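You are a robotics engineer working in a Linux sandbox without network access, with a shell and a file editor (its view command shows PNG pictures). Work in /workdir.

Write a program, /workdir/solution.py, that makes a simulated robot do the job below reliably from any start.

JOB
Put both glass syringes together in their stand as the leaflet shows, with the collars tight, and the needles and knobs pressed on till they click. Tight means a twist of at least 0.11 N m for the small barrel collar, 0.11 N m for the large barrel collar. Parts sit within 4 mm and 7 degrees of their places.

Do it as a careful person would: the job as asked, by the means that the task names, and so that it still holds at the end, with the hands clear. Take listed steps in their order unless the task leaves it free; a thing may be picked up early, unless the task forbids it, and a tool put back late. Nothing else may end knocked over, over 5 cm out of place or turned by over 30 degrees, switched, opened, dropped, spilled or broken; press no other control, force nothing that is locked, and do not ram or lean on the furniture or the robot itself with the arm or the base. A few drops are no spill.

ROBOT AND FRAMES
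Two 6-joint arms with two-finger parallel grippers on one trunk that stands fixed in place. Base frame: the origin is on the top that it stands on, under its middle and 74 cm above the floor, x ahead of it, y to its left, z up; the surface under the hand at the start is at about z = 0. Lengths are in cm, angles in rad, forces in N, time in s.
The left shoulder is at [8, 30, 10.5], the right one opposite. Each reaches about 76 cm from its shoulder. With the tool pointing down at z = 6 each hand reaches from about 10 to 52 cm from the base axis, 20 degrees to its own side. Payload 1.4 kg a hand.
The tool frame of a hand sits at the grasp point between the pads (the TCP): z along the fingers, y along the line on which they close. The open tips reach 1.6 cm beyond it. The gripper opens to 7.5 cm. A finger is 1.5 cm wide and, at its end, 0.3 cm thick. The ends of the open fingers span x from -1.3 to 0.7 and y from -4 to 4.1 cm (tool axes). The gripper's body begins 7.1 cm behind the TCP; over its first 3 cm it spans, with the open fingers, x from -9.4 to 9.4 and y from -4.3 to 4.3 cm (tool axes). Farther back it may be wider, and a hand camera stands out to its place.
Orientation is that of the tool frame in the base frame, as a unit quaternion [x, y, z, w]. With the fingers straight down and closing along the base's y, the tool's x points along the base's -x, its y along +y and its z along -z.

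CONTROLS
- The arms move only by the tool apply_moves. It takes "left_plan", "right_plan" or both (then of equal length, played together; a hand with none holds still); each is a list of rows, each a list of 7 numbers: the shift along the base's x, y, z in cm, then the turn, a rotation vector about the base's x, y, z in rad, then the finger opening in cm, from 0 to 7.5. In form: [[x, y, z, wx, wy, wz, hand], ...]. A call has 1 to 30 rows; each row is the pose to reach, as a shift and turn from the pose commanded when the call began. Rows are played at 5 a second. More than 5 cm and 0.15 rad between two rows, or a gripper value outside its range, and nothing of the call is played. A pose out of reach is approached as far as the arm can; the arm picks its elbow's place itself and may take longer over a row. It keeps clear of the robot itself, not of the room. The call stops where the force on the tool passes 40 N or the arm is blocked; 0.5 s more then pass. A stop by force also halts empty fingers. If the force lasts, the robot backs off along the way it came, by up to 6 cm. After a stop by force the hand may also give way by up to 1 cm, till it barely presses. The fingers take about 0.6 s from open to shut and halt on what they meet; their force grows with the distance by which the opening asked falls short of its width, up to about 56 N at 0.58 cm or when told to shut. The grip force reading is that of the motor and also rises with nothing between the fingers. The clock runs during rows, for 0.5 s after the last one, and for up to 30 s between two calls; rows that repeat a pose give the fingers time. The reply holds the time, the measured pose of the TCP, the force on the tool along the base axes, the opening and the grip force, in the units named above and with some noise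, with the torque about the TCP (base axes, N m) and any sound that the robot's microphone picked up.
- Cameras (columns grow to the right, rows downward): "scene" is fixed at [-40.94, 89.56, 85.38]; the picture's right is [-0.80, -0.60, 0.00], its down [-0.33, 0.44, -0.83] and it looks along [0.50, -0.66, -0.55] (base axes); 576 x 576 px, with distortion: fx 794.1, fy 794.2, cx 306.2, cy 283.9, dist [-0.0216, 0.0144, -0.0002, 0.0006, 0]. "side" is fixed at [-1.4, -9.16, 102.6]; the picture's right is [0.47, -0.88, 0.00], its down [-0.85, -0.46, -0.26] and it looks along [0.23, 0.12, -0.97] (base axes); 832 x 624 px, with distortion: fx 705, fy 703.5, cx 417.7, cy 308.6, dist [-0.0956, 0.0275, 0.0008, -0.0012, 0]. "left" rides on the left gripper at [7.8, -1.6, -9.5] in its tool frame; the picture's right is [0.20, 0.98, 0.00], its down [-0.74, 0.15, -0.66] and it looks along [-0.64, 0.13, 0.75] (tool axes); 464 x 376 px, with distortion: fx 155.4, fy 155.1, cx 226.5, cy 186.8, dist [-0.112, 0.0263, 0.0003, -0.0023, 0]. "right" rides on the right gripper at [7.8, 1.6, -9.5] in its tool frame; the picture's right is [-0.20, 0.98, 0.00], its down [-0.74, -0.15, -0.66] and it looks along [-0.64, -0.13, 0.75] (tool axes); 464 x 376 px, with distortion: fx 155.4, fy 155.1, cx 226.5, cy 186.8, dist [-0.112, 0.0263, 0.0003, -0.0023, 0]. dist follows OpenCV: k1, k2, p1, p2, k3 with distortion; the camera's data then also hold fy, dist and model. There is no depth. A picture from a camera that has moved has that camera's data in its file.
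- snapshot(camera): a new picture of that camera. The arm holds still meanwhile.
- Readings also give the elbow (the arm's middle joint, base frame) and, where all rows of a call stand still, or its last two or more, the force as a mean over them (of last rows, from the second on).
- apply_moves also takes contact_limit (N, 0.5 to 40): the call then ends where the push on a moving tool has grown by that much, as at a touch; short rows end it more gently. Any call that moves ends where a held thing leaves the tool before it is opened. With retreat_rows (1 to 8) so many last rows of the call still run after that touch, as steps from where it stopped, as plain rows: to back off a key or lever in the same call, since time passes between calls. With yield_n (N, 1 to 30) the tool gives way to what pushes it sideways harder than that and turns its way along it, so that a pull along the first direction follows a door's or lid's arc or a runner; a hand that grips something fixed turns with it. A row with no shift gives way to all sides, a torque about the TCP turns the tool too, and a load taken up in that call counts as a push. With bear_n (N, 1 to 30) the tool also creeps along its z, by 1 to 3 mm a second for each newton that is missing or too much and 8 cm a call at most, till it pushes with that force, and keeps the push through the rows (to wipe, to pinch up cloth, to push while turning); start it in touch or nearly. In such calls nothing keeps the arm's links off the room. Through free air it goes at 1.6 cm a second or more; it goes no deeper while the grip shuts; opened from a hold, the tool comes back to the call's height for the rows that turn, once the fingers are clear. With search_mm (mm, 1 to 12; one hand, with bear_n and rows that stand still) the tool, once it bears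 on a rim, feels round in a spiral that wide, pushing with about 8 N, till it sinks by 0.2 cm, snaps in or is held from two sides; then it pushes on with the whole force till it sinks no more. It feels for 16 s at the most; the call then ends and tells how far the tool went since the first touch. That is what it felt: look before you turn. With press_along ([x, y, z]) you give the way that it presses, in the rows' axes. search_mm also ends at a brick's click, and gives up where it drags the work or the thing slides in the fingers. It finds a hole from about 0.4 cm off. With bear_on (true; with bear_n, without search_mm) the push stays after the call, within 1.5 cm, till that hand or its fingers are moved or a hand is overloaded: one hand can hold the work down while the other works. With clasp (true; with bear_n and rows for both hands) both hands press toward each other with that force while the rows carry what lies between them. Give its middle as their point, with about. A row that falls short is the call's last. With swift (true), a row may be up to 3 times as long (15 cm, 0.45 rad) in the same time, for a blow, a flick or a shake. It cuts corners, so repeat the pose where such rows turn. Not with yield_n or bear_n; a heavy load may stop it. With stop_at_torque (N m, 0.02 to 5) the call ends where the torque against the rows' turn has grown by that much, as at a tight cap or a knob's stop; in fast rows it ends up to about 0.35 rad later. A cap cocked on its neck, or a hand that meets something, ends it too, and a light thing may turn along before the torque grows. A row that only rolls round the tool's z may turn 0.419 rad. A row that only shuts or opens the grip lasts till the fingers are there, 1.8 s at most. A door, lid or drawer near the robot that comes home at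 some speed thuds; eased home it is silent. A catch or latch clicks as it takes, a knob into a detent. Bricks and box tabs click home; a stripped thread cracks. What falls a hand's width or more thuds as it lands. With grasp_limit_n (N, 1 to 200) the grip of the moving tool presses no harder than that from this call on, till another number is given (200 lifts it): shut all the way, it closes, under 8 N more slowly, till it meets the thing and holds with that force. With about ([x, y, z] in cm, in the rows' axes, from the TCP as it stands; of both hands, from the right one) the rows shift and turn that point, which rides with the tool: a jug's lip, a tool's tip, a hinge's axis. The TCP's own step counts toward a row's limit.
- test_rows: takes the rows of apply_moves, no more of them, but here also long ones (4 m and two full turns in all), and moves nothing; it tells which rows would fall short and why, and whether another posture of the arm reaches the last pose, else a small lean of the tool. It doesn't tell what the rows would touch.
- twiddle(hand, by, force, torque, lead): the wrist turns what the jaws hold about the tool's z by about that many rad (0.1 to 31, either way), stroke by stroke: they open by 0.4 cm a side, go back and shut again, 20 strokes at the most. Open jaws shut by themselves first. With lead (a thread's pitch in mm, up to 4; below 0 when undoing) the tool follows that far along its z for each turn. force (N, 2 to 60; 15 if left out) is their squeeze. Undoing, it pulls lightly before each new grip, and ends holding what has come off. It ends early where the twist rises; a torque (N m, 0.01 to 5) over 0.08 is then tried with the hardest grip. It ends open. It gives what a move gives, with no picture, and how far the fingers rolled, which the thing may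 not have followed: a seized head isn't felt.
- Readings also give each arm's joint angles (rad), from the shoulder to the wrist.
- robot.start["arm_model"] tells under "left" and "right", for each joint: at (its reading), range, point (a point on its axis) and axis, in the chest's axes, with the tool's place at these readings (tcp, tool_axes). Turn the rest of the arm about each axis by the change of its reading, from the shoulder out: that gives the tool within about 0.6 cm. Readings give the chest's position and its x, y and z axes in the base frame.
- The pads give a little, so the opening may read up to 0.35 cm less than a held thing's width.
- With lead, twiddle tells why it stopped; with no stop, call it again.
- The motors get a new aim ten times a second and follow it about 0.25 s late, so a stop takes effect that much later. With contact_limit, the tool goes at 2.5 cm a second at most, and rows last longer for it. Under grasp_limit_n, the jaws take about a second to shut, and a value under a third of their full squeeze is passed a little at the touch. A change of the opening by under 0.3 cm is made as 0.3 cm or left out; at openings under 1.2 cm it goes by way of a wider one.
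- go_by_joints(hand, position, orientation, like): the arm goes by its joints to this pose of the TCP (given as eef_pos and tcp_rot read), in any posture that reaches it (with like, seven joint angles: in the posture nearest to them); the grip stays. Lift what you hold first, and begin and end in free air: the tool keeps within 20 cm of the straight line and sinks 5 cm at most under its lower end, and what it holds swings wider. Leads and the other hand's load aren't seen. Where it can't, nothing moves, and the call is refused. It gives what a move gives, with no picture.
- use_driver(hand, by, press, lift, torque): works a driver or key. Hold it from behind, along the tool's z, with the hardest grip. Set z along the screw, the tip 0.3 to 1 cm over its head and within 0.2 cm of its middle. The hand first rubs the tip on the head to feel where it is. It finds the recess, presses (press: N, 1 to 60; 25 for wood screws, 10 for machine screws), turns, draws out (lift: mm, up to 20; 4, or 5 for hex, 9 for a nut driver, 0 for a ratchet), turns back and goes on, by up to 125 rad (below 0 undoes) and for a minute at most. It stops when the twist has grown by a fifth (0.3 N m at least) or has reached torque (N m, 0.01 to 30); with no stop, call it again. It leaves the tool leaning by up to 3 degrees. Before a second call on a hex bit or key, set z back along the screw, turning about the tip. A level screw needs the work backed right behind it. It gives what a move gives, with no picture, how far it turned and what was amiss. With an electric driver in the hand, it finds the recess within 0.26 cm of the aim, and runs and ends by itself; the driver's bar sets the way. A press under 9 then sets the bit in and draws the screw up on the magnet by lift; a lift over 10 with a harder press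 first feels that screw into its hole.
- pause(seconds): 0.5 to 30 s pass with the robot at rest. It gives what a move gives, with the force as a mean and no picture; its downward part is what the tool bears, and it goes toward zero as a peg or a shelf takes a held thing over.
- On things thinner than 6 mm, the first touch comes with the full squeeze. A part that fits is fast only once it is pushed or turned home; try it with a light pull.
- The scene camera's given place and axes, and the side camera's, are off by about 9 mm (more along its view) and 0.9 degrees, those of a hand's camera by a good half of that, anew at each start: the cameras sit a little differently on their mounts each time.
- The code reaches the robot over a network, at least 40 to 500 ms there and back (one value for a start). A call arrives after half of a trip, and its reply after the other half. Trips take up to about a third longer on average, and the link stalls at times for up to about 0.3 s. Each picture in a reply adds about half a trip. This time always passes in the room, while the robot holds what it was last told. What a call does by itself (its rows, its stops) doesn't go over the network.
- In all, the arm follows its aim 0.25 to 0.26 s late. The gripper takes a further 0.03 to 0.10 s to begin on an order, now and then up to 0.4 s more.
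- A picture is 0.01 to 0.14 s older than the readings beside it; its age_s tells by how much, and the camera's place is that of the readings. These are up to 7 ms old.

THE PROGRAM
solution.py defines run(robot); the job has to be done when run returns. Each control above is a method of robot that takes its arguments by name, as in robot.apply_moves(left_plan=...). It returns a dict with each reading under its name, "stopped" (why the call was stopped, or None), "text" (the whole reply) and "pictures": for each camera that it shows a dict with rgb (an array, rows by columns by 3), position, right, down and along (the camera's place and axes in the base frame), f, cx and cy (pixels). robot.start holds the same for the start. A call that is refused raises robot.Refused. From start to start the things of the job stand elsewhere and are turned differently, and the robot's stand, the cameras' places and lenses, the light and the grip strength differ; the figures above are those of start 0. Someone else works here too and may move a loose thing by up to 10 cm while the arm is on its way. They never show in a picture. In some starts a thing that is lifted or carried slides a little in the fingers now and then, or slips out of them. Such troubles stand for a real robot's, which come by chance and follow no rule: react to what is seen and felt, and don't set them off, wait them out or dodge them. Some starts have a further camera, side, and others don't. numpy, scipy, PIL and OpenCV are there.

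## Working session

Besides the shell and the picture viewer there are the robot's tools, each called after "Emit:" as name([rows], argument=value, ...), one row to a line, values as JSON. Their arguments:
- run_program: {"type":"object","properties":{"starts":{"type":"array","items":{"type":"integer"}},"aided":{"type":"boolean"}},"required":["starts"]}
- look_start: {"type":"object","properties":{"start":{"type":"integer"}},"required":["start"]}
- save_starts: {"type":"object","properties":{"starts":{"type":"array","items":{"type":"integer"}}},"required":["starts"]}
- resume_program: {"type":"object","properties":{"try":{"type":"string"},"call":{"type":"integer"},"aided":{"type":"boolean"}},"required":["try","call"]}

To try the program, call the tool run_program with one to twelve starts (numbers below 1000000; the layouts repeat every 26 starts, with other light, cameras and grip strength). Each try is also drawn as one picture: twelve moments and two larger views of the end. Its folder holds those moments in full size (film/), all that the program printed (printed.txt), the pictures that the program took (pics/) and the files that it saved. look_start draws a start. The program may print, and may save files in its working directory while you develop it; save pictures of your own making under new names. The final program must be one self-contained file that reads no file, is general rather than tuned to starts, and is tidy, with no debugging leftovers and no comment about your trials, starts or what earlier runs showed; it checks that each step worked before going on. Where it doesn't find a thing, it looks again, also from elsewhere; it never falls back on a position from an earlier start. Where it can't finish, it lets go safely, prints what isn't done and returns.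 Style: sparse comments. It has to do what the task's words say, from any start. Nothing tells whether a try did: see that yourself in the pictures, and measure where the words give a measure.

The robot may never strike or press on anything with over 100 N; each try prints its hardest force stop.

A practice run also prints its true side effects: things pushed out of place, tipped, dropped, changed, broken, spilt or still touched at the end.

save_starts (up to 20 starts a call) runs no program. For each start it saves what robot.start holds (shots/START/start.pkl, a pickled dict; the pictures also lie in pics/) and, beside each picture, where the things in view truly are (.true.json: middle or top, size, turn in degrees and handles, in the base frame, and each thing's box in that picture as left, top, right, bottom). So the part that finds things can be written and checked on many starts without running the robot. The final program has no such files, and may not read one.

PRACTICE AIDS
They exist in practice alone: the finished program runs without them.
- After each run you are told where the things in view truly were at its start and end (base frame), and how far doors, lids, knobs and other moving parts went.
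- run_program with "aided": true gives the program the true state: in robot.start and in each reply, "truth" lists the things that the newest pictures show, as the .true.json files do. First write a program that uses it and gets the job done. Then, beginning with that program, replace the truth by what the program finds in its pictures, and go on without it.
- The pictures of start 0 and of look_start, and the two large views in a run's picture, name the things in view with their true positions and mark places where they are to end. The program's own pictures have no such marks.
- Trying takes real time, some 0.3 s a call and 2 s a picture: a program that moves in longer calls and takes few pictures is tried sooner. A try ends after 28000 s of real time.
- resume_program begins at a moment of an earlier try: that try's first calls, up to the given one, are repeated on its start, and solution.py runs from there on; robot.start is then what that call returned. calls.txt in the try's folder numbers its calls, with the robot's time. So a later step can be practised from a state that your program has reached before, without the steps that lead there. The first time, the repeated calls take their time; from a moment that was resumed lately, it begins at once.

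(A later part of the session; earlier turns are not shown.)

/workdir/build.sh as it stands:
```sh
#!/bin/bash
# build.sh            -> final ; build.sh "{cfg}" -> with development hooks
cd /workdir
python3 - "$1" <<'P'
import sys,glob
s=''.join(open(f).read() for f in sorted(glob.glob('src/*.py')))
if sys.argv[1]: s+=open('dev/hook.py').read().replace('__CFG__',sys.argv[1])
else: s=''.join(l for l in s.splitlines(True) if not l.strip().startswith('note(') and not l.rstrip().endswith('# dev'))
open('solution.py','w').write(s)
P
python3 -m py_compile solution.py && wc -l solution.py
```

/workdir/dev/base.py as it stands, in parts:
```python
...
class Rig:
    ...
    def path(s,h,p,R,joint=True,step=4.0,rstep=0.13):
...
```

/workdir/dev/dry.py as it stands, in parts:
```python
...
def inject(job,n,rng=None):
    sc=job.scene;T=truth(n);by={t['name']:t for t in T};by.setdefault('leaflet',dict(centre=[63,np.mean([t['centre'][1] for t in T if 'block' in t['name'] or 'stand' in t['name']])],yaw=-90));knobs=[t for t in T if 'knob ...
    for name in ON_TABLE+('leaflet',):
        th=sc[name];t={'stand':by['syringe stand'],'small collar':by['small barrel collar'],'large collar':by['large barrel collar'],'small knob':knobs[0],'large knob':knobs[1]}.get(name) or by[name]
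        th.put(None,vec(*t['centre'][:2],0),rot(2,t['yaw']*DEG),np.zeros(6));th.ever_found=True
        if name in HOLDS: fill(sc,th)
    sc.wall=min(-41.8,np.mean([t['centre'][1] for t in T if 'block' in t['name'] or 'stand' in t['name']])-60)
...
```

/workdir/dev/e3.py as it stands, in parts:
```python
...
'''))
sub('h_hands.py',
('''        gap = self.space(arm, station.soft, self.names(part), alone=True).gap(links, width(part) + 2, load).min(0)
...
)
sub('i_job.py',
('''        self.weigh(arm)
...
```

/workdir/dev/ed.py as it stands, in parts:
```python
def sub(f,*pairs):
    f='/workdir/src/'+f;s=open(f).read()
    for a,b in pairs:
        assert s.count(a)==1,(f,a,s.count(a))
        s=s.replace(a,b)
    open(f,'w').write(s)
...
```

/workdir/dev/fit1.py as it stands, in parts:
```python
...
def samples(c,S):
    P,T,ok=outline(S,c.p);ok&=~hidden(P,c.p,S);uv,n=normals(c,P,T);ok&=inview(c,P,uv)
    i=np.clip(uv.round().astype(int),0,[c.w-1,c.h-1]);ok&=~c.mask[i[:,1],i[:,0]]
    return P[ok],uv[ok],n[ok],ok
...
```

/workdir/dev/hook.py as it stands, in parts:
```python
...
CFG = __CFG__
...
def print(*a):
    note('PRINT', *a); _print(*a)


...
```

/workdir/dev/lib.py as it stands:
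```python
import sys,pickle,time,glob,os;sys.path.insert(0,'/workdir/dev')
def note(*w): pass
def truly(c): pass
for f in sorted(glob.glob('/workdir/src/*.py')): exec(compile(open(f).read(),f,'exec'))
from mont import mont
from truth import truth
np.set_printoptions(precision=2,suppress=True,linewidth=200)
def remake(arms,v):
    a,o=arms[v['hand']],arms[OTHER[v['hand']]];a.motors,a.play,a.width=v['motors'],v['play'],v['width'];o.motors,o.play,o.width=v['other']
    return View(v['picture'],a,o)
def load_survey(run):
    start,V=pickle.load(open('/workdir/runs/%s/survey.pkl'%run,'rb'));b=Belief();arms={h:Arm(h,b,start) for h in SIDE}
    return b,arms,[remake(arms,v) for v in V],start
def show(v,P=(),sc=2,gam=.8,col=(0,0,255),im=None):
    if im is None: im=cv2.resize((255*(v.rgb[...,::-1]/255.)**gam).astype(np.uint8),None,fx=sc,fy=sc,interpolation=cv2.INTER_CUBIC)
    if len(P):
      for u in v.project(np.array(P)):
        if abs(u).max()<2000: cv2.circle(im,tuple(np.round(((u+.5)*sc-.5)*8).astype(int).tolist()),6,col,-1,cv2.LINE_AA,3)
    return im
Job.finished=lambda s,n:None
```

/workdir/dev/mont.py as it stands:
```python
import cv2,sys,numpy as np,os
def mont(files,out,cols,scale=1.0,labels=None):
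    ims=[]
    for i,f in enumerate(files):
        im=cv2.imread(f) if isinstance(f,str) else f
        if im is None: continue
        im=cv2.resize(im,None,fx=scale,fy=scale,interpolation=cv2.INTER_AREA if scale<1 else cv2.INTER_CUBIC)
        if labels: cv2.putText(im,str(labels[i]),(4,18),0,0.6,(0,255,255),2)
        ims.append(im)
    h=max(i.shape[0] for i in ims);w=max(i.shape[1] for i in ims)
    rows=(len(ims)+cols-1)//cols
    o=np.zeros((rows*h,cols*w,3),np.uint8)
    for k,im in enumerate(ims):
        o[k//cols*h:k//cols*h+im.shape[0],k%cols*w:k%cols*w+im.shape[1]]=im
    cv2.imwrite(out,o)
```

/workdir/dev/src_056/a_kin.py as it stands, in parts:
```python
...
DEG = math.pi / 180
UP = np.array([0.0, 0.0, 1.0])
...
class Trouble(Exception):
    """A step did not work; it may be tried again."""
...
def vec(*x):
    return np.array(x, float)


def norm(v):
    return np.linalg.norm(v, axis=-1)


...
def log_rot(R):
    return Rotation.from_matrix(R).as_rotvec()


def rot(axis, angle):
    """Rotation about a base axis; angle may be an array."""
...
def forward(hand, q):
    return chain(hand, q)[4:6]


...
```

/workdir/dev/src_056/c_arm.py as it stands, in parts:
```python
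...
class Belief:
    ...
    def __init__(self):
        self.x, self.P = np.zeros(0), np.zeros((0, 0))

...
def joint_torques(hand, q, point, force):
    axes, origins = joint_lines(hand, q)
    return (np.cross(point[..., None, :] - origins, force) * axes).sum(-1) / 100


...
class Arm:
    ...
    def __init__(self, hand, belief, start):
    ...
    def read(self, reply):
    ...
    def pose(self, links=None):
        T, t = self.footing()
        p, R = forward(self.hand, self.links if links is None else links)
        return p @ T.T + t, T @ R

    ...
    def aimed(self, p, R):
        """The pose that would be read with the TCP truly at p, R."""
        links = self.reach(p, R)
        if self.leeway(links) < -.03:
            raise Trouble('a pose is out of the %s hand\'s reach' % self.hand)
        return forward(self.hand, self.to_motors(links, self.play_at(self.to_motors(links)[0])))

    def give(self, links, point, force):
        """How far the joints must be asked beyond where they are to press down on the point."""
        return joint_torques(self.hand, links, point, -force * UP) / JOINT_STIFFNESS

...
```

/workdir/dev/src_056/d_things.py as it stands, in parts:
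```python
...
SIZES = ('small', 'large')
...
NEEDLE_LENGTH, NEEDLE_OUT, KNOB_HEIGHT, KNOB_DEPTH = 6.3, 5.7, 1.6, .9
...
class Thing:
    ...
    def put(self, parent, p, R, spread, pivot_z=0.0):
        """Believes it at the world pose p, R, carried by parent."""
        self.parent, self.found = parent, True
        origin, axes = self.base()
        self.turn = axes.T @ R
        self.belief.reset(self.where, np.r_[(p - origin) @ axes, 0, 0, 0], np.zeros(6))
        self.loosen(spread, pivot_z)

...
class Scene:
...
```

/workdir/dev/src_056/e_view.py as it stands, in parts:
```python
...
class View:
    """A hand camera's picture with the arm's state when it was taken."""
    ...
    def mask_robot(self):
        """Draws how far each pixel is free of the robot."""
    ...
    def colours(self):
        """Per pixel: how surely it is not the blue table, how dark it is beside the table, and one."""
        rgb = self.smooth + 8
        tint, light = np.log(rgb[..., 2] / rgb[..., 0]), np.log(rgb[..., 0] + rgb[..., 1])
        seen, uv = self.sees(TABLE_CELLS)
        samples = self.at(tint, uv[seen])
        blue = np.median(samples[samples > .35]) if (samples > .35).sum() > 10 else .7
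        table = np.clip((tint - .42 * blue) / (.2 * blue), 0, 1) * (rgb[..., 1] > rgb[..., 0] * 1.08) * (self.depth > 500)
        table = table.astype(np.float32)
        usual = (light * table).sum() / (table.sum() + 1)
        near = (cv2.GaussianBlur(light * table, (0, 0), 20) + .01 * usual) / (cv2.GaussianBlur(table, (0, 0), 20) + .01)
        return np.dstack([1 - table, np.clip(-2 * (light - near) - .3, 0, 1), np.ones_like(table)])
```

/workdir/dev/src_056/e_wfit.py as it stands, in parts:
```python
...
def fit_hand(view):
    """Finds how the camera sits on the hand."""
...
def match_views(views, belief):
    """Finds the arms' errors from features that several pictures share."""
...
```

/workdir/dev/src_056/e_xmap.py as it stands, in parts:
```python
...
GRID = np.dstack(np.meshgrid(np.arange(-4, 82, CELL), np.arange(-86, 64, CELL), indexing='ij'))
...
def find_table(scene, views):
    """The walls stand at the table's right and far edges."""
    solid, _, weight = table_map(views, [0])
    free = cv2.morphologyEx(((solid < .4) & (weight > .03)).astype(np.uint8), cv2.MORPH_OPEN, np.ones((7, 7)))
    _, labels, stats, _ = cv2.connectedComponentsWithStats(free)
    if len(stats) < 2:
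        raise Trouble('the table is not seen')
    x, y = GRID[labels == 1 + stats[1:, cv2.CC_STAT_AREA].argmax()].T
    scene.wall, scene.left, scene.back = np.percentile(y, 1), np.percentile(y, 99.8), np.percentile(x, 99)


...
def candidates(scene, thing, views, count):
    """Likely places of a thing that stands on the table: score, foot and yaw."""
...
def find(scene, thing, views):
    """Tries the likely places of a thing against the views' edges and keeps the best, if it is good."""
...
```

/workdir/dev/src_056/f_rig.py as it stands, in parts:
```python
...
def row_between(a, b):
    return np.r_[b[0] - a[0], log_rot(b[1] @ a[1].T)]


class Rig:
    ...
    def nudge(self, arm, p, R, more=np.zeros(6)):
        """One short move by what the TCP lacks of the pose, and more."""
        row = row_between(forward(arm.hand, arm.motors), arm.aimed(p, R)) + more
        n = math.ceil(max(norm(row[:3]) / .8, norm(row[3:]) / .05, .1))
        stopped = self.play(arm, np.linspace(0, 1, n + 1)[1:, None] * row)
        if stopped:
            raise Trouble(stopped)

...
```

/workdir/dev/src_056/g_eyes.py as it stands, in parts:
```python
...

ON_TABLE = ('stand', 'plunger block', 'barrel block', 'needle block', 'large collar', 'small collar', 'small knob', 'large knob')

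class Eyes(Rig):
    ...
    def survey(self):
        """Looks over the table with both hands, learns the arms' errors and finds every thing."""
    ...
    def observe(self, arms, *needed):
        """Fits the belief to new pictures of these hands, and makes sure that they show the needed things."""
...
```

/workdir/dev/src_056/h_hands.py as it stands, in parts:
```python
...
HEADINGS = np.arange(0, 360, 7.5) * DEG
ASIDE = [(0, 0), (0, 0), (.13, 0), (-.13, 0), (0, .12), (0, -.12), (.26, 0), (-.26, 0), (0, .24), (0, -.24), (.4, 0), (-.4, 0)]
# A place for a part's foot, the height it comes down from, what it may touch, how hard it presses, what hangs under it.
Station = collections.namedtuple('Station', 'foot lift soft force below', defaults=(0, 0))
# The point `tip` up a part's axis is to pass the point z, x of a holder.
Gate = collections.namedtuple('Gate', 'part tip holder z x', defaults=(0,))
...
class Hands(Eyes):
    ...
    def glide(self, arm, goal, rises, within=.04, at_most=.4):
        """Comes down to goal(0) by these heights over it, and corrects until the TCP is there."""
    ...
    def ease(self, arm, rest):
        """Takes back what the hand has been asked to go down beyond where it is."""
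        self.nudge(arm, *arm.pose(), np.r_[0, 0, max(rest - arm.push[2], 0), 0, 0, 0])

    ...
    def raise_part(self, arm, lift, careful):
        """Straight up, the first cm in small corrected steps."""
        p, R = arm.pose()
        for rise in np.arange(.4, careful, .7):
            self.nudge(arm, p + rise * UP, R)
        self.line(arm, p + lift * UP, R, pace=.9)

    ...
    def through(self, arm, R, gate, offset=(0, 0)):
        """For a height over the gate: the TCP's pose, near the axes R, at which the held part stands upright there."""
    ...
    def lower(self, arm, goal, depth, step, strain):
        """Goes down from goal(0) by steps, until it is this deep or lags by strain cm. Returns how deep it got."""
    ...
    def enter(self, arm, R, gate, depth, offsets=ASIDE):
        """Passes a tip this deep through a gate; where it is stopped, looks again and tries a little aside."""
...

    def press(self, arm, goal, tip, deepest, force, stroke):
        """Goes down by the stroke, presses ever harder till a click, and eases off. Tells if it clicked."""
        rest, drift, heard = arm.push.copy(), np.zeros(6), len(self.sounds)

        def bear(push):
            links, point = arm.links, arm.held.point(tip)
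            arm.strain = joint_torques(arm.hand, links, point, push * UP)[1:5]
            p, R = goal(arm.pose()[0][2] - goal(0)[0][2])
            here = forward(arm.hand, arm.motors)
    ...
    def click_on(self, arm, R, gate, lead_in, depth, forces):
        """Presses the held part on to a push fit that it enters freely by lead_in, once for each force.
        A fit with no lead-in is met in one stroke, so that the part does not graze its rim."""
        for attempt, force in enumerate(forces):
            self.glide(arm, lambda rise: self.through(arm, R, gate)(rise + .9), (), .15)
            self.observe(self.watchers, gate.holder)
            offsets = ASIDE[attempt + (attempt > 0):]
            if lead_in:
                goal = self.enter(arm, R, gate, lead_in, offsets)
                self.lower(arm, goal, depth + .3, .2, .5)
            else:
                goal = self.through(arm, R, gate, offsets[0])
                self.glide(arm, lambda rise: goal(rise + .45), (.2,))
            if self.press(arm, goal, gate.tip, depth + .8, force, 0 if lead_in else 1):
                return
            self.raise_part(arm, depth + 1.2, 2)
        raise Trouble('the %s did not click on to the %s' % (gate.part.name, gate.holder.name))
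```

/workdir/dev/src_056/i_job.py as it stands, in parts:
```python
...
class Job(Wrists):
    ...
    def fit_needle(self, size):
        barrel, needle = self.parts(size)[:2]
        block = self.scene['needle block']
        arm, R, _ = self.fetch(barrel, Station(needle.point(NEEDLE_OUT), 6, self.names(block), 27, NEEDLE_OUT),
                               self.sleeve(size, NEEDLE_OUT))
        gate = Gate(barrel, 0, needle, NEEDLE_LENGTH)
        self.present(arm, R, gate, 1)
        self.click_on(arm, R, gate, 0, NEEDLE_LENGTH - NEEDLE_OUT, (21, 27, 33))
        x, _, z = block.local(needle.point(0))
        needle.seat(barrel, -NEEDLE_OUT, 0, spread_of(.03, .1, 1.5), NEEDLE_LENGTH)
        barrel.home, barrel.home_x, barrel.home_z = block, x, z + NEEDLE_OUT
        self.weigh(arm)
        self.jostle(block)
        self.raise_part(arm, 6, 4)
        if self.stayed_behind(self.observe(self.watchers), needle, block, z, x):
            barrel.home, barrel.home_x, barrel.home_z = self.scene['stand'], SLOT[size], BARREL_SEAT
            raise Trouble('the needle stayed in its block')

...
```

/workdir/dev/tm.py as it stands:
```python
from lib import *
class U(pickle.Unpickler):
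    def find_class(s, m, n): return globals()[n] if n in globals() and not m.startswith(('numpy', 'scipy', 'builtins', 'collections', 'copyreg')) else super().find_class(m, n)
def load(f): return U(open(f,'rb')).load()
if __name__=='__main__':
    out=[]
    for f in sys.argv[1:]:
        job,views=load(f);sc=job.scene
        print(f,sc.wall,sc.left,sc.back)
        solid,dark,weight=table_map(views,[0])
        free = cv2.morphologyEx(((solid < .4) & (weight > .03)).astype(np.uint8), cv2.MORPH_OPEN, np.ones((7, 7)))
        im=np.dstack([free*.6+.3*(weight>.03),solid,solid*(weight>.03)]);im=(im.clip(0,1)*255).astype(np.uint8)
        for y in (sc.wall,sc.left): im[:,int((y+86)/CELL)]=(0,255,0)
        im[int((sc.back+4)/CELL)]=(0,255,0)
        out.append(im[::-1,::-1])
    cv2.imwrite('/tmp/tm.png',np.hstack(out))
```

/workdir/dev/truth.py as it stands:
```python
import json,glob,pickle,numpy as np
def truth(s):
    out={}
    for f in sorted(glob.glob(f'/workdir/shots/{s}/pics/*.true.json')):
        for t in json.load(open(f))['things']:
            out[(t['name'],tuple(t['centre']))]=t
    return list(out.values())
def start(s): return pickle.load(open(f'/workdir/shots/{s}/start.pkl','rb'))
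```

```bash
cd /workdir && cat dev/ed.py; grep -n "click_on" src/*.py; sed -n 8,16p src/h_hands.py; cd dev && python3 - <<'P'
from ed import sub
s=open('/workdir/src/h_hands.py').read()
a=s.index('    def press(self');b=s.index("        raise Trouble('the %s did not click on")
b=s.index('\n',b)+1
new='''    def press(self, arm, goal, tip, deepest, force, stroke=0, window=(-math.inf, math.inf)):
        """Goes down by the stroke, presses ever harder till a click, and eases off. Tells if it clicked, and how deep
        a light push took it; where that depth lies outside the window, it lifts off without pressing harder."""
        rest, drift, heard, sunk = arm.push.copy(), np.zeros(6), len(self.sounds), []

        def depth():
            return goal(0)[0][2] - arm.pose()[0][2]

        def bear(push):
            links, point = arm.links, arm.held.point(tip)
            arm.strain = joint_torques(arm.hand, links, point, push * UP)[1:5]
            p, R = goal(-depth())
            here = forward(arm.hand, arm.motors)
            drift[:] += .4 * row_between(here, arm.aimed(p, R))
            bent = row_between(here, forward(arm.hand, arm.motors + arm.give(links, point, push)))
            self.nudge(arm, p, R, rest + bent + drift - arm.push)
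            miss = goal(0)[0] - arm.pose()[0]
            note('     press %d: %.2f (%.0f; %.2f; %.1f)' % (push, miss[2], arm.force[2], norm(miss[:2]), norm(log_rot(R @ arm.pose()[1].T)) / DEG))
            return norm(miss[:2]) < .6 and miss[2] < deepest

        def clicked():
            return any('snap' in sound or 'click' in sound for sound in self.sounds[heard:])

        try:
            if stroke:
                self.nudge(arm, *goal(-depth() - stroke))
                note('     stroke %.2f (%.2f)' % (depth(), norm((goal(0)[0] - arm.pose()[0])[:2])))
            for push in range(3, force + 1, 3):
                if not bear(push) or clicked():
                    break
                sunk.append(depth())
                if len(sunk) == 2 and not window[0] < max(sunk) < window[1]:
                    arm.strain = np.zeros(4)
                    self.nudge(arm, *goal(.4), rest - arm.push)
                    return clicked(), max(sunk)
            bear(push / 2)
            bear(0)
        except Dropped:
            raise
        except Trouble:
            self.ease(arm, rest[2])
        finally:
            arm.strain = np.zeros(4)
        return clicked(), max(sunk[:2]) if len(sunk) > 1 else math.inf

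    def hover(self, arm, R, gate):
        self.glide(arm, lambda rise: self.through(arm, R, gate)(rise + .9), (), .15)
        self.observe(self.watchers, gate.holder)

    def click_on(self, arm, R, gate, lead_in, depth, forces):
        """Presses the held part on to a push fit that it enters freely by lead_in, once for each force."""
        for attempt, force in enumerate(forces):
            self.hover(arm, R, gate)
            goal = self.enter(arm, R, gate, lead_in, ASIDE[attempt + (attempt > 0):])
            self.lower(arm, goal, depth + .3, .2, .5)
            if self.press(arm, goal, gate.tip, depth + .8, force)[0]:
                return
            self.raise_part(arm, depth + 1.2, 2)
        raise Trouble('the %s did not click on to the %s' % (gate.part.name, gate.holder.name))

    def click_into(self, arm, R, gate, depth, forces):
        """Touches a narrow bore in single light strokes, a little aside each time, and presses home once the tip sinks in.
        A second round accepts the deepest touch of the first."""
        forces, rims, least = list(forces), [], IN_BORE
        for turn, offset in enumerate(AROUND * 2):
            if turn == len(AROUND) and rims:
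                least = max(rims) - .03
            self.hover(arm, R, gate)
            goal = self.through(arm, R, gate, offset)
            self.glide(arm, lambda rise: goal(rise + .45), (.2,))
            clicked, sunk = self.press(arm, goal, gate.tip, depth + .8, forces[0], 1, (least, depth + .25))
            note('   touch', turn, list(offset), 'sunk', sunk, 'least', least, clicked)
            if clicked:
                return
            self.raise_part(arm, depth + 1.2, 2)
            if sunk <= least:
                rims.append(sunk)
                least = min(least, sunk + .12)
            elif sunk < depth + .25:
                least = sunk + IN_BORE
                forces.pop(0)
                if not forces:
                    break
        raise Trouble('the %s did not click into the %s' % (gate.part.name, gate.holder.name))
'''
open('/workdir/src/h_hands.py','w').write(s[:a]+new+s[b:])
sub('h_hands.py',("(.4, 0), (-.4, 0)]\n","(.4, 0), (-.4, 0)]\nAROUND = [(0, 0)] + [.065 * k ** .5 * vec(math.cos(2.4 * k), math.sin(2.4 * k)) for k in range(10)]\nIN_BORE = .08\n"))
sub('i_job.py',("self.click_on(arm, R, gate, 0, NEEDLE_LENGTH - NEEDLE_OUT, (21, 27, 33))","self.click_into(arm, R, gate, NEEDLE_LENGTH - NEEDLE_OUT, (21, 27, 33))"))
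sub('e_view.py',("""        tint, light = np.log(rgb[..., 2] / rgb[..., 0]), np.log(rgb[..., 0] + rgb[..., 1])
""","""        hues, light = np.log(rgb[..., 1:] / rgb[..., :1]), np.log(rgb[..., 0] + rgb[..., 1])
        green, tint = np.moveaxis(hues - np.median(hues[self.depth == 0], 0), 2, 0)  # the gripper is grey
"""),
("blue = np.median(samples[samples > .35]) if (samples > .35).sum() > 10 else .7","blue = np.median(samples[samples > .3]) if (samples > .3).sum() > 10 else .5"),
("* (rgb[..., 1] > rgb[..., 0] * 1.08) * (self.depth > 500)","* (green > .09) * (self.depth > 500)"))
sub('e_xmap.py',("""    x, y = GRID[labels == 1 + stats[1:, cv2.CC_STAT_AREA].argmax()].T
""","""    areas = np.r_[0, stats[1:, cv2.CC_STAT_AREA]]
    x, y = GRID[(areas > .1 * areas.max())[labels]].T
"""))
P
diff ../dev/src_056/h_hands.py ../src/h_hands.py | grep "note(" ; cat > tm3.py <<'P'
from tm import *
import io
old={}
exec(open('/workdir/dev/src_056/e_view.py').read(),dict(globals(),**old),old)
def check(name,sc,views,n):
    T=truth(n) if n<26 or os.path.exists('/workdir/shots/%d'%n) else truth(n%26)
    for v in views: v.__dict__.pop('colours',None)
    find_table(sc,views)
    for nm in ON_TABLE+('leaflet',): sc[nm].found=sc[nm].ever_found=False
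    for t in ('barrel','plunger','needle'):
        for s in SIZES: sc[s+' '+t].parent=None;sc[s+' '+t].found=False
    _,foot,yaw=candidates(sc,sc['leaflet'],views,1)[0];sc['leaflet'].put(None,foot,rot(2,yaw),np.zeros(6))
    out=[]
    for nm in ON_TABLE:
        ok=find(sc,sc[nm],views);key={'stand':'stand','small collar':'small barrel collar','large collar':'large barrel collar','small knob':'knob','large knob':'knob'}.get(nm,nm)
        out.append('%.1f'%min(norm(vec(*t['centre'][:2])-sc[nm].point(0)[:2]) for t in T if key in t['name']) if ok else 'MISS')
    print(name,'wall %.0f left %.0f back %.0f'%(sc.wall,sc.left,sc.back),*out,flush=True)
for f in sys.argv[1:]:
    job,views=load(f);check(f,job.scene,views,int(f.split('start')[1].split('/')[0]))
P
python3 tm3.py ../runs/057_start115/f0044.pkl ../runs/057_start120/f0044.pkl; ls ../runs/*/survey.pkl | wc -l
```

```text
def sub(f,*pairs):
    f='/workdir/src/'+f;s=open(f).read()
    for a,b in pairs:
        assert s.count(a)==1,(f,a,s.count(a))
        s=s.replace(a,b)
    open(f,'w').write(s)
def between(f,a,b=None):
    s=open('/workdir/src/'+f).read();i=s.index(a)
    return s[i:s.index(b,i)] if b else s[i:]
src/h_hands.py:354:    def click_on(self, arm, R, gate, lead_in, depth, forces):
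src/i_job.py:30:        self.click_on(arm, R, gate, 0, NEEDLE_LENGTH - NEEDLE_OUT, (21, 27, 33))
src/i_job.py:70:        self.click_on(arm, R, gate, .55, KNOB_DEPTH, (30, 33))
          'collar': Grasp(vec(.1, 0, .9), 1.08, (22, 27, 33, 40, 46)),
          'knob': Grasp(vec(.1, 0, .9), 1.25, (22, 27, 33, 40, 46))}
AWKWARD_TILTS = (22, 10, 0, -10, -18, -25, 33, 46)
HEADINGS = np.arange(0, 360, 7.5) * DEG
ASIDE = [(0, 0), (0, 0), (.13, 0), (-.13, 0), (0, .12), (0, -.12), (.26, 0), (-.26, 0), (0, .24), (0, -.24), (.4, 0), (-.4, 0)]
# A place for a part's foot, the height it comes down from, what it may touch, how hard it presses, what hangs under it.
Station = collections.namedtuple('Station', 'foot lift soft force below', defaults=(0, 0))
# The point `tip` up a part's axis is to pass the point z, x of a holder.
Gate = collections.namedtuple('Gate', 'part tip holder z x', defaults=(0,))
<                 note('     stroke %.2f (%.2f)' % ((goal(0)[0] - arm.pose()[0])[2], norm((goal(0)[0] - arm.pose()[0])[:2])))
>                 note('     stroke %.2f (%.2f)' % (depth(), norm((goal(0)[0] - arm.pose()[0])[:2])))
<             note('   press ended')
>             note('   touch', turn, list(offset), 'sunk', sunk, 'least', least, clicked)
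../runs/057_start115/f0044.pkl wall -52 left 64 back 72 0.5 0.6 0.5 0.4 0.6 0.6 0.6 0.9
../runs/057_start120/f0044.pkl wall -52 left 64 back 72 0.1 0.1 0.1 0.2 0.0 0.1 0.1 0.0
16
```

```bash
cd /workdir/dev && cat > tm4.py <<'P'
from tm3 import *
import multiprocessing as mp
def one(f):
    run=f.split('/')[-2];b,arms,views,start=load_survey(run);sc=Scene(b,-41.8) if 'wall' in Scene.__init__.__code__.co_varnames else Scene(b)
    for v in views: fit_hand(v)
    match_views(views,b)
    for v in views: v.mask_robot()
    check(run,sc,views,int(run.split('start')[1]))
if __name__=='__main__':
    with mp.Pool(4) as p: p.map(one,sorted(glob.glob('/workdir/runs/*/survey.pkl')))
P
OMP_NUM_THREADS=1 timeout 560 python3 tm4.py 2>&1 | tail -20; cd .. && ./build.sh "dict(guard=9000, resume='/workdir/runs/058_start120/ck0389.pkl', until='fit plunger (large)')"
```

```text
017_start32 wall -42 left 64 back 66 0.5 0.5 0.7 0.8 0.6 0.7 0.5 0.5
017_start29 wall -80 left 35 back 68 2.5 2.6 2.4 2.4 2.6 2.6 2.6 MISS
017_start28 wall -71 left 46 back 69 1.6 1.5 1.5 1.6 1.5 1.5 1.5 1.5
017_start26 wall -51 left 64 back 66 0.5 0.5 0.7 MISS 0.4 0.4 0.5 0.5
017_start48 wall -42 left 64 back 70 1.1 1.3 1.1 1.0 1.2 1.0 1.5 1.3
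017_start36 wall -42 left 64 back 72 0.6 0.5 0.6 0.7 0.5 0.5 0.4 0.5
017_start45 wall -65 left 50 back 66 0.0 0.2 0.1 0.1 0.1 0.1 0.2 MISS
017_start46 wall -71 left 46 back 70 0.7 0.5 0.8 0.6 0.4 0.5 0.4 0.8
018_start28 wall -72 left 46 back 69 1.3 1.5 1.3 1.3 1.5 1.4 1.5 1.4
018_start26 wall -52 left 64 back 66 0.7 0.6 0.8 0.7 0.5 0.5 0.5 0.5
018_start30 wall -62 left 55 back 71 0.2 0.5 0.3 0.1 0.3 0.3 0.5 0.4
018_start35 wall -46 left 64 back 70 0.6 0.7 0.6 0.7 0.7 0.7 0.7 0.8
018_start36 wall -42 left 64 back 72 0.7 0.6 0.6 0.7 0.7 0.6 0.7 0.5
018_start46 wall -71 left 46 back 71 0.6 0.5 0.9 0.5 0.4 0.3 0.7 0.3
018_start44 wall -52 left 64 back 71 2.9 0.5 0.2 0.2 0.4 0.4 0.4 0.5
018_start49 wall -52 left 64 back 66 0.7 0.8 0.8 0.7 0.8 0.7 0.8 0.8
2350 solution.py
```

Emit:
resume_program(try="058_start120", call=389, aided=true)

```text
start 120: the program ran to its end; ended at 818 s after 184 calls; force stops 0; side effects: none; picture: runs/060_start120/film.png
truly, at the start (base frame, cm): syringe stand middle [17.9, 6.8, 5.9], turned -134.0 degrees; small syringe barrel middle [39.2, 27.9, 4.1], turned -96.0 degrees; small syringe plunger middle [39.0, -14.7, 5.2], turned -115.0 degrees; large syringe barrel middle [38.1, 17.9, 4.7], turned -96.0 degrees; large syringe plunger middle [34.7, -23.7, 5.8], turned -115.0 degrees; capped syringe needle middle [27.3, 29.7, 3.8], turned -97.0 degrees; small barrel collar middle [34.5, 5.0, 0.7], turned -119.0 degrees; thumb knob middle [26.5, -22.8, 0.8], turned 176.0 degrees; capped syringe needle middle [26.5, 23.8, 3.8], turned -97.0 degrees; large barrel collar middle [18.8, -8.5, 0.7], turned -91.0 degrees; thumb knob middle [24.3, -8.5, 0.8], turned -152.0 degrees; barrel block middle [38.7,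 22.9, 1.7], turned -96.0 degrees; plunger block middle [36.9, -19.2, 0.8], turned -115.0 degrees; needle block middle [26.9, 26.7, 2.2], turned -97.0 degrees; leaflet middle [57.3, 9.2, 13.3], turned -95.0 degrees
truly, at the end (base frame, cm): syringe stand middle [17.9, 6.8, 5.9], turned -134.0 degrees; small syringe barrel middle [21.4, 10.5, 12.3], turned -143.0 degrees; small syringe plunger middle [21.4, 10.5, 14.5], turned -69.0 degrees; large syringe barrel middle [14.4, 3.3, 12.9], turned -140.0 degrees; large syringe plunger middle [14.4, 3.3, 15.1], turned -58.0 degrees; small barrel collar middle [34.5, 5.0, 0.7], turned -119.0 degrees; thumb knob middle [26.5, -22.8, 0.8], turned 176.0 degrees; large barrel collar middle [18.8, -8.5, 0.7], turned -91.0 degrees; thumb knob middle [24.3, -8.5, 0.8], turned -152.0 degrees; needle block middle [26.9, 26.7, 2.2], turned -97.0 degrees; barrel block middle [38.6, 22.9, 1.7], turned -96.0 degrees; plunger block middle [36.7, -19.3, 0.8], turned -115.0 degrees
done 4 ['fit plunger (large)'] calls 573 real 198
```

```bash
cd /workdir && d=$(ls -d runs/* | tail -1); echo $d; grep -E "touch|PRINT|!!|DONE|plan" $d/log.txt | cut -c1-150; sed -n '/DONE fit plunger (small)/,$p' $d/log.txt | grep -E "lower|stopped|glide" | cut -c1-230
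```

```text
runs/060_start120
[389 0s] plan large barrel left 1.53 [[30.00 -67.50] [30.00 7.50] [30.00 -67.50]]
[426 662s]    !! None snap
[428 664s]    touch 0 [0 0] sunk 0.21 least 0.08 True
[437 671s] === DONE fit needle (large)
[437 671s] plan large barrel left 2.69 [[31.21 -67.50]]
[467 704s] === DONE seat barrel (large)
[467 704s] plan small plunger right 2.47 [[42.00 22.50] [42.00 67.50]]
[519 761s] === DONE fit plunger (small)
[519 761s] plan large plunger right 2.73 [[36.00 15.00] [36.00 75.00]]
[573 818s] === DONE fit plunger (large)
[573 818s] PRINT done 4 [fit plunger (large)] calls 573 real 198
[529 772s]    glide miss [ 0.01 -0.05  0.06] [ 0.15 -0.11  0.12] lag [-0.05  0.05  0.17]
[548 797s]    glide miss [ 0.05 -0.02 -0.02] [-0.17  0.04 -0.43] lag [-0.06 -0.06 -0.11]
[552 800s]    lower -0.20/0.12(2;0.07) -0.04/0.16(0;0.14) 0.36/-0.05(1;0.03) 0.60/-0.08(2;0.04)
[565 811s]    lower 1.01/0.09(-0;0.03) 1.52/0.08(3;0.02) 2.04/0.06(0;0.10) 2.60/-0.01(0;0.02) 3.20/-0.10(1;0.05) 3.47/0.12(0;0.03) 4.03/0.06(-0;0.03) 4.45/0.14(0;0.04) 4.98/0.10(2;0.02) 5.58/0.01(-3;0.05) 6.12/-0.03(1;0.04) 6.60/-
[568 813s]    lower 7.13/0.21(3;0.08) 7.15/0.44(2;0.07) 7.20/0.65(4;0.06)
```

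```bash
cd /workdir/dev && cat > tm5.py <<'P'
from tm4 import *
import tm3
View.colours=functools.cached_property(tm3.old['View'].colours.func);View.colours.__set_name__(View,'colours')
if __name__=='__main__':
    with mp.Pool(4) as p: p.map(one,['/workdir/runs/%s/survey.pkl'%r for r in ('017_start29','017_start26','017_start45','018_start44')])
P
OMP_NUM_THREADS=1 timeout 400 python3 tm5.py 2>&1 | tail; cat > do_bias.py <<'P'
AROUND = [vec(*o) + CFG['bias'] for o in AROUND]
job.fit_needle(CFG.get('size', 'large'))
P
cd .. && ./build.sh "dict(guard=9000, bias=(.2,0), resume='/workdir/runs/058_start120/ck0389.pkl', do='globals()[\"job\"]=job; exec(open(\"/workdir/dev/do_bias.py\").read(), globals())')"
```

```text
017_start29 wall -79 left 35 back 68 2.5 2.6 2.4 2.3 2.6 2.6 2.6 2.6
017_start26 wall -50 left 64 back 66 0.5 0.5 0.7 MISS 0.4 0.4 0.5 0.5
018_start44 wall -52 left 64 back 70 2.9 0.5 0.2 0.2 0.4 0.4 0.4 0.5
017_start45 wall -65 left 50 back 66 0.0 0.2 0.1 0.1 0.1 0.1 0.2 MISS
2350 solution.py
```

Emit:
resume_program(try="058_start120", call=389, aided=true)

```text
start 120: the program ran to its end; ended at 750 s after 141 calls; force stops 0; side effects: sy barrel large is still touched; picture: runs/061_start120/film.png
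truly, at the start (base frame, cm): syringe stand middle [17.9, 6.8, 5.9], turned -134.0 degrees; small syringe barrel middle [39.2, 27.9, 4.1], turned -96.0 degrees; small syringe plunger middle [39.0, -14.7, 5.2], turned -115.0 degrees; large syringe barrel middle [38.1, 17.9, 4.7], turned -96.0 degrees; large syringe plunger middle [34.7, -23.7, 5.8], turned -115.0 degrees; capped syringe needle middle [27.3, 29.7, 3.8], turned -97.0 degrees; small barrel collar middle [34.5, 5.0, 0.7], turned -119.0 degrees; thumb knob middle [26.5, -22.8, 0.8], turned 176.0 degrees; capped syringe needle middle [26.5, 23.8, 3.8], turned -97.0 degrees; large barrel collar middle [18.8, -8.5, 0.7], turned -91.0 degrees; thumb knob middle [24.3, -8.5, 0.8], turned -152.0 degrees; barrel block middle [38.7, 22.9, 1.7], turned -96.0 degrees; plunger block middle [36.9, -19.2, 0.8], turned -115.0 degrees; needle block middle [26.9, 26.7, 2.2], turned -97.0 degrees; leaflet middle [57.3, 9.2, 13.3], turned -95.0 degrees
truly, at the end (base frame, cm): syringe stand middle [17.9, 6.8, 5.9], turned -134.0 degrees; small syringe barrel middle [21.4, 10.4, 12.3], turned -142.0 degrees; small syringe plunger middle [39.0, -14.7, 5.2], turned -115.0 degrees; large syringe barrel middle [27.2, 29.8, 16.6], turned -67.0 degrees; large syringe plunger middle [34.7, -23.7, 5.8], turned -115.0 degrees; capped syringe needle middle [27.2, 29.7, 9.8], turned -96.0 degrees; small barrel collar middle [34.5, 5.0, 0.7], turned -119.0 degrees; thumb knob middle [26.5, -22.8, 0.8], turned 176.0 degrees; large barrel collar middle [18.8, -8.5, 0.7], turned -91.0 degrees; thumb knob middle [24.3, -8.5, 0.8], turned -152.0 degrees; needle block middle [26.9, 26.7, 2.2], turned -98.0 degrees; barrel block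 middle [38.6, 22.9, 1.7], turned -96.0 degrees; leaflet middle [57.3, 9.2, 13.3], turned -95.0 degrees
done 0 [] calls 530 real 155
```

```bash
cd /workdir && d=$(ls -d runs/* | tail -1); echo $d; grep -E "touch|PRINT|!!" $d/log.txt | cut -c1-150; ./build.sh "dict(guard=9000, bias=(-.14,-.14), resume='/workdir/runs/058_start120/ck0389.pkl', do='globals()[\"job\"]=job; exec(open(\"/workdir/dev/do_bias.py\").read(), globals())')"
```

```text
runs/061_start120
[429 665s]    touch 0 [0.20 0.00] sunk -0.03 least 0.08 False
[446 679s]    touch 1 [0.20 0.00] sunk -0.01 least 0.08 False
[464 694s]    touch 2 [0.15 0.04] sunk -0.02 least 0.08 False
[482 710s]    touch 3 [0.21 -0.09] sunk -0.02 least 0.08 False
[499 724s]    touch 4 [0.27 0.09] sunk -0.05 least 0.08 False
[519 741s]    !! None snap
[521 743s]    touch 5 [0.07 -0.02] sunk 0.20 least 0.07 True
[530 750s] PRINT done 0 [] calls 530 real 155
2350 solution.py
```

Emit:
resume_program(try="058_start120", call=389, aided=true)

```text
start 120: the program ran to its end; ended at 673 s after 50 calls; force stops 0; side effects: sy barrel large is still touched; picture: runs/062_start120/film.png
truly, at the start (base frame, cm): syringe stand middle [17.9, 6.8, 5.9], turned -134.0 degrees; small syringe barrel middle [39.2, 27.9, 4.1], turned -96.0 degrees; small syringe plunger middle [39.0, -14.7, 5.2], turned -115.0 degrees; large syringe barrel middle [38.1, 17.9, 4.7], turned -96.0 degrees; large syringe plunger middle [34.7, -23.7, 5.8], turned -115.0 degrees; capped syringe needle middle [27.3, 29.7, 3.8], turned -97.0 degrees; small barrel collar middle [34.5, 5.0, 0.7], turned -119.0 degrees; thumb knob middle [26.5, -22.8, 0.8], turned 176.0 degrees; capped syringe needle middle [26.5, 23.8, 3.8],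 turned -97.0 degrees; large barrel collar middle [18.8, -8.5, 0.7], turned -91.0 degrees; thumb knob middle [24.3, -8.5, 0.8], turned -152.0 degrees; barrel block middle [38.7, 22.9, 1.7], turned -96.0 degrees; plunger block middle [36.9, -19.2, 0.8], turned -115.0 degrees; needle block middle [26.9, 26.7, 2.2], turned -97.0 degrees; leaflet middle [57.3, 9.2, 13.3], turned -95.0 degrees
truly, at the end (base frame, cm): syringe stand middle [17.9, 6.8, 5.9], turned -134.0 degrees; small syringe barrel middle [21.4, 10.4, 12.3], turned -142.0 degrees; small syringe plunger middle [39.0, -14.7, 5.2], turned -115.0 degrees; large syringe barrel middle [27.0, 29.4, 16.5], turned -67.0 degrees; large syringe plunger middle [34.7, -23.7, 5.8], turned -115.0 degrees; capped syringe needle middle [27.2, 29.5, 9.7], turned -100.0 degrees; small barrel collar middle [34.5, 5.0, 0.7], turned -119.0 degrees; thumb knob middle [26.5, -22.8, 0.8], turned 176.0 degrees; large barrel collar middle [18.8, -8.5, 0.7], turned -91.0 degrees; thumb knob middle [24.3, -8.5, 0.8], turned -152.0 degrees; needle block middle [26.9, 26.7, 2.2], turned -97.0 degrees; barrel block middle [38.6, 22.9, 1.7], turned -96.0 degrees; leaflet middle [57.3, 9.2, 13.3], turned -95.0 degrees
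done 0 [] calls 439 real 54
```

```bash
cd /workdir && d=$(ls -d runs/* | tail -1); echo $d; grep -E "touch|PRINT|!!" $d/log.txt | cut -c1-150
```

```text
runs/062_start120
[428 663s]    !! None snap
[430 666s]    touch 0 [-0.14 -0.14] sunk 0.12 least 0.08 True
[439 672s] PRINT done 0 [] calls 439 real 54
```

```bash
cd /workdir/dev && cat > tm6.py <<'P'
from tm4 import *
import lib,tm3
lib.note=lambda *w: print(*[('%.2f'%x if isinstance(x,float) else x) for x in w]) if 'knob' in str(w[1:2]) else None
f='/workdir/runs/017_start29/survey.pkl'
one(f)
View.colours=functools.cached_property(tm3.old['View'].colours.func);View.colours.__set_name__(View,'colours')
one(f)
print([t['centre'] for t in truth(3) if 'knob' in t['name']])
P
timeout 400 python3 tm6.py 2>&1 | tail -24
```

```text
   try small knob [ 36.44 -35.18   0.  ] 0.95 0.70 5
   try large knob [  1.49 -26.24   0.  ] 0.49 0.28 1
   try large knob [  1.68 -20.93   0.  ] 0.37 0.38 1
   try large knob [ -0.05 -34.37   0.  ] 0.32 0.46 1
   try large knob [  1.61 -24.13   0.  ] 0.28 0.22 1
017_start29 wall -80 left 35 back 68 2.5 2.6 2.4 2.4 2.6 2.6 2.6 MISS
   try small knob [ 36.45 -35.22   0.  ] 0.98 0.70 5
   try large knob [  1.46 -26.29   0.  ] 0.55 0.27 1
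   try large knob [ 13.26 -44.48   0.  ] 0.50 0.53 1
   try large knob [  1.68 -20.66   0.  ] 0.40 0.41 1
   try large knob [ -0.   -34.15   0.  ] 0.37 0.49 1
017_start29 wall -79 left 35 back 68 2.5 2.6 2.4 2.3 2.6 2.6 2.6 2.6
[[39.0, -34.7, 0.8], [15.9, -44.4, 0.8]]
```

```bash
cd /workdir/dev && cat > tm7.py <<'P'
from tm4 import *
import lib,tm3
NEW,OLD=View.colours.func,tm3.old['View'].colours.func
def two(f):
    run=f.split('/')[-2];b,arms,views,start=load_survey(run);sc=Scene(b,-41.8) if 'wall' in Scene.__init__.__code__.co_varnames else Scene(b)
    for v in views: fit_hand(v)
    match_views(views,b)
    for v in views: v.mask_robot()
    T=truth(int(run.split('start')[1])%26);out=[]
    for fn in (OLD,NEW):
        for v in views: v.__dict__['colours']=fn(v)
        find_table(sc,views);o=[]
        for nm,key in (('small knob','knob'),('needle block','needle block'),('small collar','small barrel collar')):
            C=candidates(sc,sc[nm],views,40 if nm!='needle block' else 8)
            for t in T:
                if key in t['name']: o.append(max([s for s,p,_ in C if norm(p[:2]-t['centre'][:2])<3.3]+[0]))
        out.append(np.array(o))
    g=[np.median(np.log((v.smooth+8)[...,2]/(v.smooth+8)[...,0])[v.depth==0]) for v in views]
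    return '%s grey %.2f..%.2f %s %s'%(run,min(g),max(g),out[0],out[1])
if __name__=='__main__':
    with mp.Pool(4) as p: print('\n'.join(p.map(two,sorted(glob.glob('/workdir/runs/*/survey.pkl')))))
P
OMP_NUM_THREADS=1 timeout 560 python3 tm7.py 2>&1 | tail -17
```

```text
017_start26 grey -0.14..-0.02 [0.77 0.72 0.16 0.95] [0.71 0.63 0.15 0.94]
017_start28 grey -0.11..-0.08 [0.83 0.78 0.39 0.57] [0.79 0.72 0.3  0.57]
017_start29 grey -0.14..-0.03 [0.97 0.5  0.46 0.78] [0.94 0.23 0.36 0.7 ]
017_start32 grey -0.02..0.05 [0.93 0.8  0.26 0.89] [0.93 0.81 0.26 0.9 ]
017_start36 grey -0.11..-0.02 [0.78 0.73 0.54 0.96] [0.76 0.69 0.26 0.96]
017_start45 grey -0.05..0.01 [0.1  0.48 0.6  0.81] [0.1  0.48 0.57 0.8 ]
017_start46 grey -0.08..-0.04 [0.89 0.61 0.3  0.93] [0.88 0.59 0.28 0.92]
017_start48 grey 0.11..0.18 [0.37 0.74 0.12 0.87] [0.45 0.84 0.28 0.9 ]
018_start26 grey -0.15..0.00 [0.74 0.93 0.42 0.92] [0.66 0.89 0.33 0.9 ]
018_start28 grey -0.14..-0.08 [0.9  0.6  0.55 0.95] [0.85 0.56 0.37 0.93]
018_start30 grey -0.09..-0.02 [0.89 0.9  0.6  0.96] [0.86 0.87 0.56 0.96]
018_start35 grey -0.04..0.02 [0.65 0.89 0.52 0.89] [0.64 0.89 0.51 0.89]
018_start36 grey -0.11..-0.02 [0.81 0.6  0.61 0.94] [0.79 0.54 0.38 0.93]
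018_start44 grey -0.17..-0.00 [0.43 0.92 0.6  0.92] [0.4  0.85 0.39 0.9 ]
018_start46 grey -0.08..-0.04 [0.93 0.74 0.45 0.91] [0.92 0.7  0.34 0.89]
018_start49 grey -0.05..0.14 [0.67 0.42 0.25 0.9 ] [0.71 0.42 0.48 0.91]
```

```bash
cd /workdir/dev && python3 - <<'P'
from ed import sub
sub('e_view.py',("""        rgb = self.smooth + 8
        hues, light = np.log(rgb[..., 1:] / rgb[..., :1]), np.log(rgb[..., 0] + rgb[..., 1])
        green, tint = np.moveaxis(hues - np.median(hues[self.depth == 0], 0), 2, 0)  # the gripper is grey
""","""        grey = self.smooth[self.depth == 0] + 1  # the gripper gives the white balance
        rgb = self.smooth / np.median(grey / grey.mean(1, keepdims=True), 0) + 8
        tint, light = np.log(rgb[..., 2] / rgb[..., 0]), np.log(rgb[..., 0] + rgb[..., 1])
"""),("* (green > .09) * (self.depth > 500)","* (rgb[..., 1] > rgb[..., 0] * 1.1) * (self.depth > 500)"))
P
OMP_NUM_THREADS=1 timeout 280 python3 tm7.py 2>&1 | tail -17; timeout 200 python3 tm3.py ../runs/057_start115/f0044.pkl ../runs/057_start120/f0044.pkl
```

```text
017_start26 grey -0.14..-0.02 [0.77 0.72 0.16 0.95] [0.71 0.64 0.15 0.94]
017_start28 grey -0.11..-0.08 [0.83 0.78 0.39 0.57] [0.8  0.73 0.33 0.58]
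017_start29 grey -0.14..-0.03 [0.97 0.5  0.46 0.78] [0.95 0.24 0.39 0.69]
017_start32 grey -0.02..0.05 [0.93 0.8  0.26 0.89] [0.93 0.81 0.27 0.9 ]
017_start36 grey -0.11..-0.02 [0.78 0.73 0.54 0.96] [0.77 0.7  0.41 0.96]
017_start45 grey -0.05..0.01 [0.1  0.48 0.6  0.81] [0.1  0.48 0.58 0.81]
017_start46 grey -0.08..-0.04 [0.89 0.61 0.3  0.93] [0.88 0.6  0.29 0.92]
017_start48 grey 0.11..0.18 [0.37 0.74 0.12 0.87] [0.44 0.81 0.26 0.9 ]
018_start26 grey -0.15..0.00 [0.74 0.93 0.42 0.92] [0.67 0.89 0.36 0.9 ]
018_start28 grey -0.14..-0.08 [0.9  0.6  0.55 0.95] [0.86 0.57 0.45 0.93]
018_start30 grey -0.09..-0.02 [0.89 0.9  0.6  0.96] [0.86 0.88 0.58 0.96]
018_start35 grey -0.04..0.02 [0.65 0.89 0.52 0.89] [0.64 0.89 0.53 0.89]
018_start36 grey -0.11..-0.02 [0.81 0.6  0.61 0.94] [0.79 0.56 0.49 0.93]
018_start44 grey -0.17..-0.00 [0.43 0.92 0.6  0.92] [0.41 0.86 0.51 0.9 ]
018_start46 grey -0.08..-0.04 [0.93 0.74 0.45 0.91] [0.92 0.71 0.38 0.89]
018_start49 grey -0.05..0.14 [0.67 0.42 0.25 0.9 ] [0.7  0.42 0.44 0.91]
../runs/057_start115/f0044.pkl wall -52 left 64 back 72 0.5 0.6 0.5 0.4 0.6 0.6 0.6 0.9
../runs/057_start120/f0044.pkl wall -52 left 64 back 72 0.1 0.1 0.1 0.2 0.0 0.1 0.1 0.0
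```

```bash
cd /workdir/dev && OMP_NUM_THREADS=1 timeout 560 python3 tm4.py 2>&1 | tail -20 | sort
```

```text
017_start26 wall -51 left 64 back 66 0.5 0.5 0.7 MISS 0.4 0.4 0.5 0.5
017_start28 wall -71 left 46 back 69 1.6 1.5 1.5 1.6 1.5 1.5 1.5 1.5
017_start29 wall -80 left 35 back 68 2.5 2.6 2.4 2.4 2.6 2.6 2.6 MISS
017_start32 wall -42 left 64 back 66 0.5 0.5 0.7 0.8 0.6 0.7 0.5 0.5
017_start36 wall -42 left 64 back 72 0.6 0.5 0.6 0.7 0.5 0.5 0.4 0.5
017_start45 wall -65 left 50 back 66 0.0 0.2 0.1 0.1 0.1 0.1 0.2 MISS
017_start46 wall -71 left 46 back 70 0.7 0.5 0.8 0.6 0.4 0.5 0.4 0.8
017_start48 wall -42 left 64 back 70 1.1 1.3 1.1 1.0 1.2 1.1 1.6 1.4
018_start26 wall -52 left 64 back 66 0.7 0.6 0.7 0.7 0.5 0.5 0.6 0.5
018_start28 wall -72 left 46 back 69 1.3 1.5 1.3 1.3 1.5 1.4 1.5 1.4
018_start30 wall -62 left 55 back 71 0.2 0.5 0.3 0.1 0.3 0.3 0.5 0.4
018_start35 wall -46 left 64 back 70 0.6 0.7 0.6 0.7 0.7 0.7 0.7 0.8
018_start36 wall -42 left 64 back 72 0.7 0.6 0.6 0.7 0.7 0.6 0.7 0.5
018_start44 wall -52 left 64 back 71 2.9 0.5 0.2 0.2 0.4 0.4 0.4 0.5
018_start46 wall -71 left 46 back 71 0.6 0.5 0.9 0.5 0.4 0.3 0.7 0.3
018_start49 wall -52 left 64 back 66 0.7 0.8 0.8 0.7 0.8 0.7 0.8 0.8
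```

```bash
cd /workdir/dev && python3 - <<'P'
from ed import sub
sub('e_view.py',("(tint - .42 * blue) / (.2 * blue)","(tint - .52 * blue) / (.2 * blue)"))
P
OMP_NUM_THREADS=1 timeout 280 python3 tm7.py 2>&1 | tail -17 | cut -d' ' -f1,4-; timeout 200 python3 tm3.py ../runs/057_start115/f0044.pkl ../runs/057_start120/f0044.pkl
```

```text
017_start26 [0.77 0.72 0.16 0.95] [0.75 0.71 0.16 0.95]
017_start28 [0.83 0.78 0.39 0.57] [0.84 0.78 0.38 0.57]
017_start29 [0.97 0.5  0.46 0.78] [0.96 0.33 0.44 0.75]
017_start32 [0.93 0.8  0.26 0.89] [0.95 0.84 0.33 0.93]
017_start36 [0.78 0.73 0.54 0.96] [0.79 0.76 0.55 0.95]
017_start45 [0.1  0.48 0.6  0.81] [0.   0.54 0.62 0.85]
017_start46 [0.89 0.61 0.3  0.93] [0.92 0.63 0.32 0.93]
017_start48 [0.37 0.74 0.12 0.87] [0.49 0.85 0.35 0.9 ]
018_start26 [0.74 0.93 0.42 0.92] [0.72 0.92 0.45 0.92]
018_start28 [0.9  0.6  0.55 0.95] [0.9  0.6  0.55 0.95]
018_start30 [0.89 0.9  0.6  0.96] [0.91 0.91 0.64 0.96]
018_start35 [0.65 0.89 0.52 0.89] [0.71 0.9  0.6  0.91]
018_start36 [0.81 0.6  0.61 0.94] [0.81 0.62 0.59 0.94]
018_start44 [0.43 0.92 0.6  0.92] [0.43 0.89 0.57 0.92]
018_start46 [0.93 0.74 0.45 0.91] [0.94 0.78 0.52 0.92]
018_start49 [0.67 0.42 0.25 0.9 ] [0.75 0.48 0.53 0.93]
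../runs/057_start115/f0044.pkl wall -52 left 64 back 72 0.5 0.6 0.5 0.4 0.6 0.6 0.6 0.9
../runs/057_start120/f0044.pkl wall -52 left 64 back 72 0.1 0.1 0.1 0.2 0.0 0.1 0.1 0.0
```

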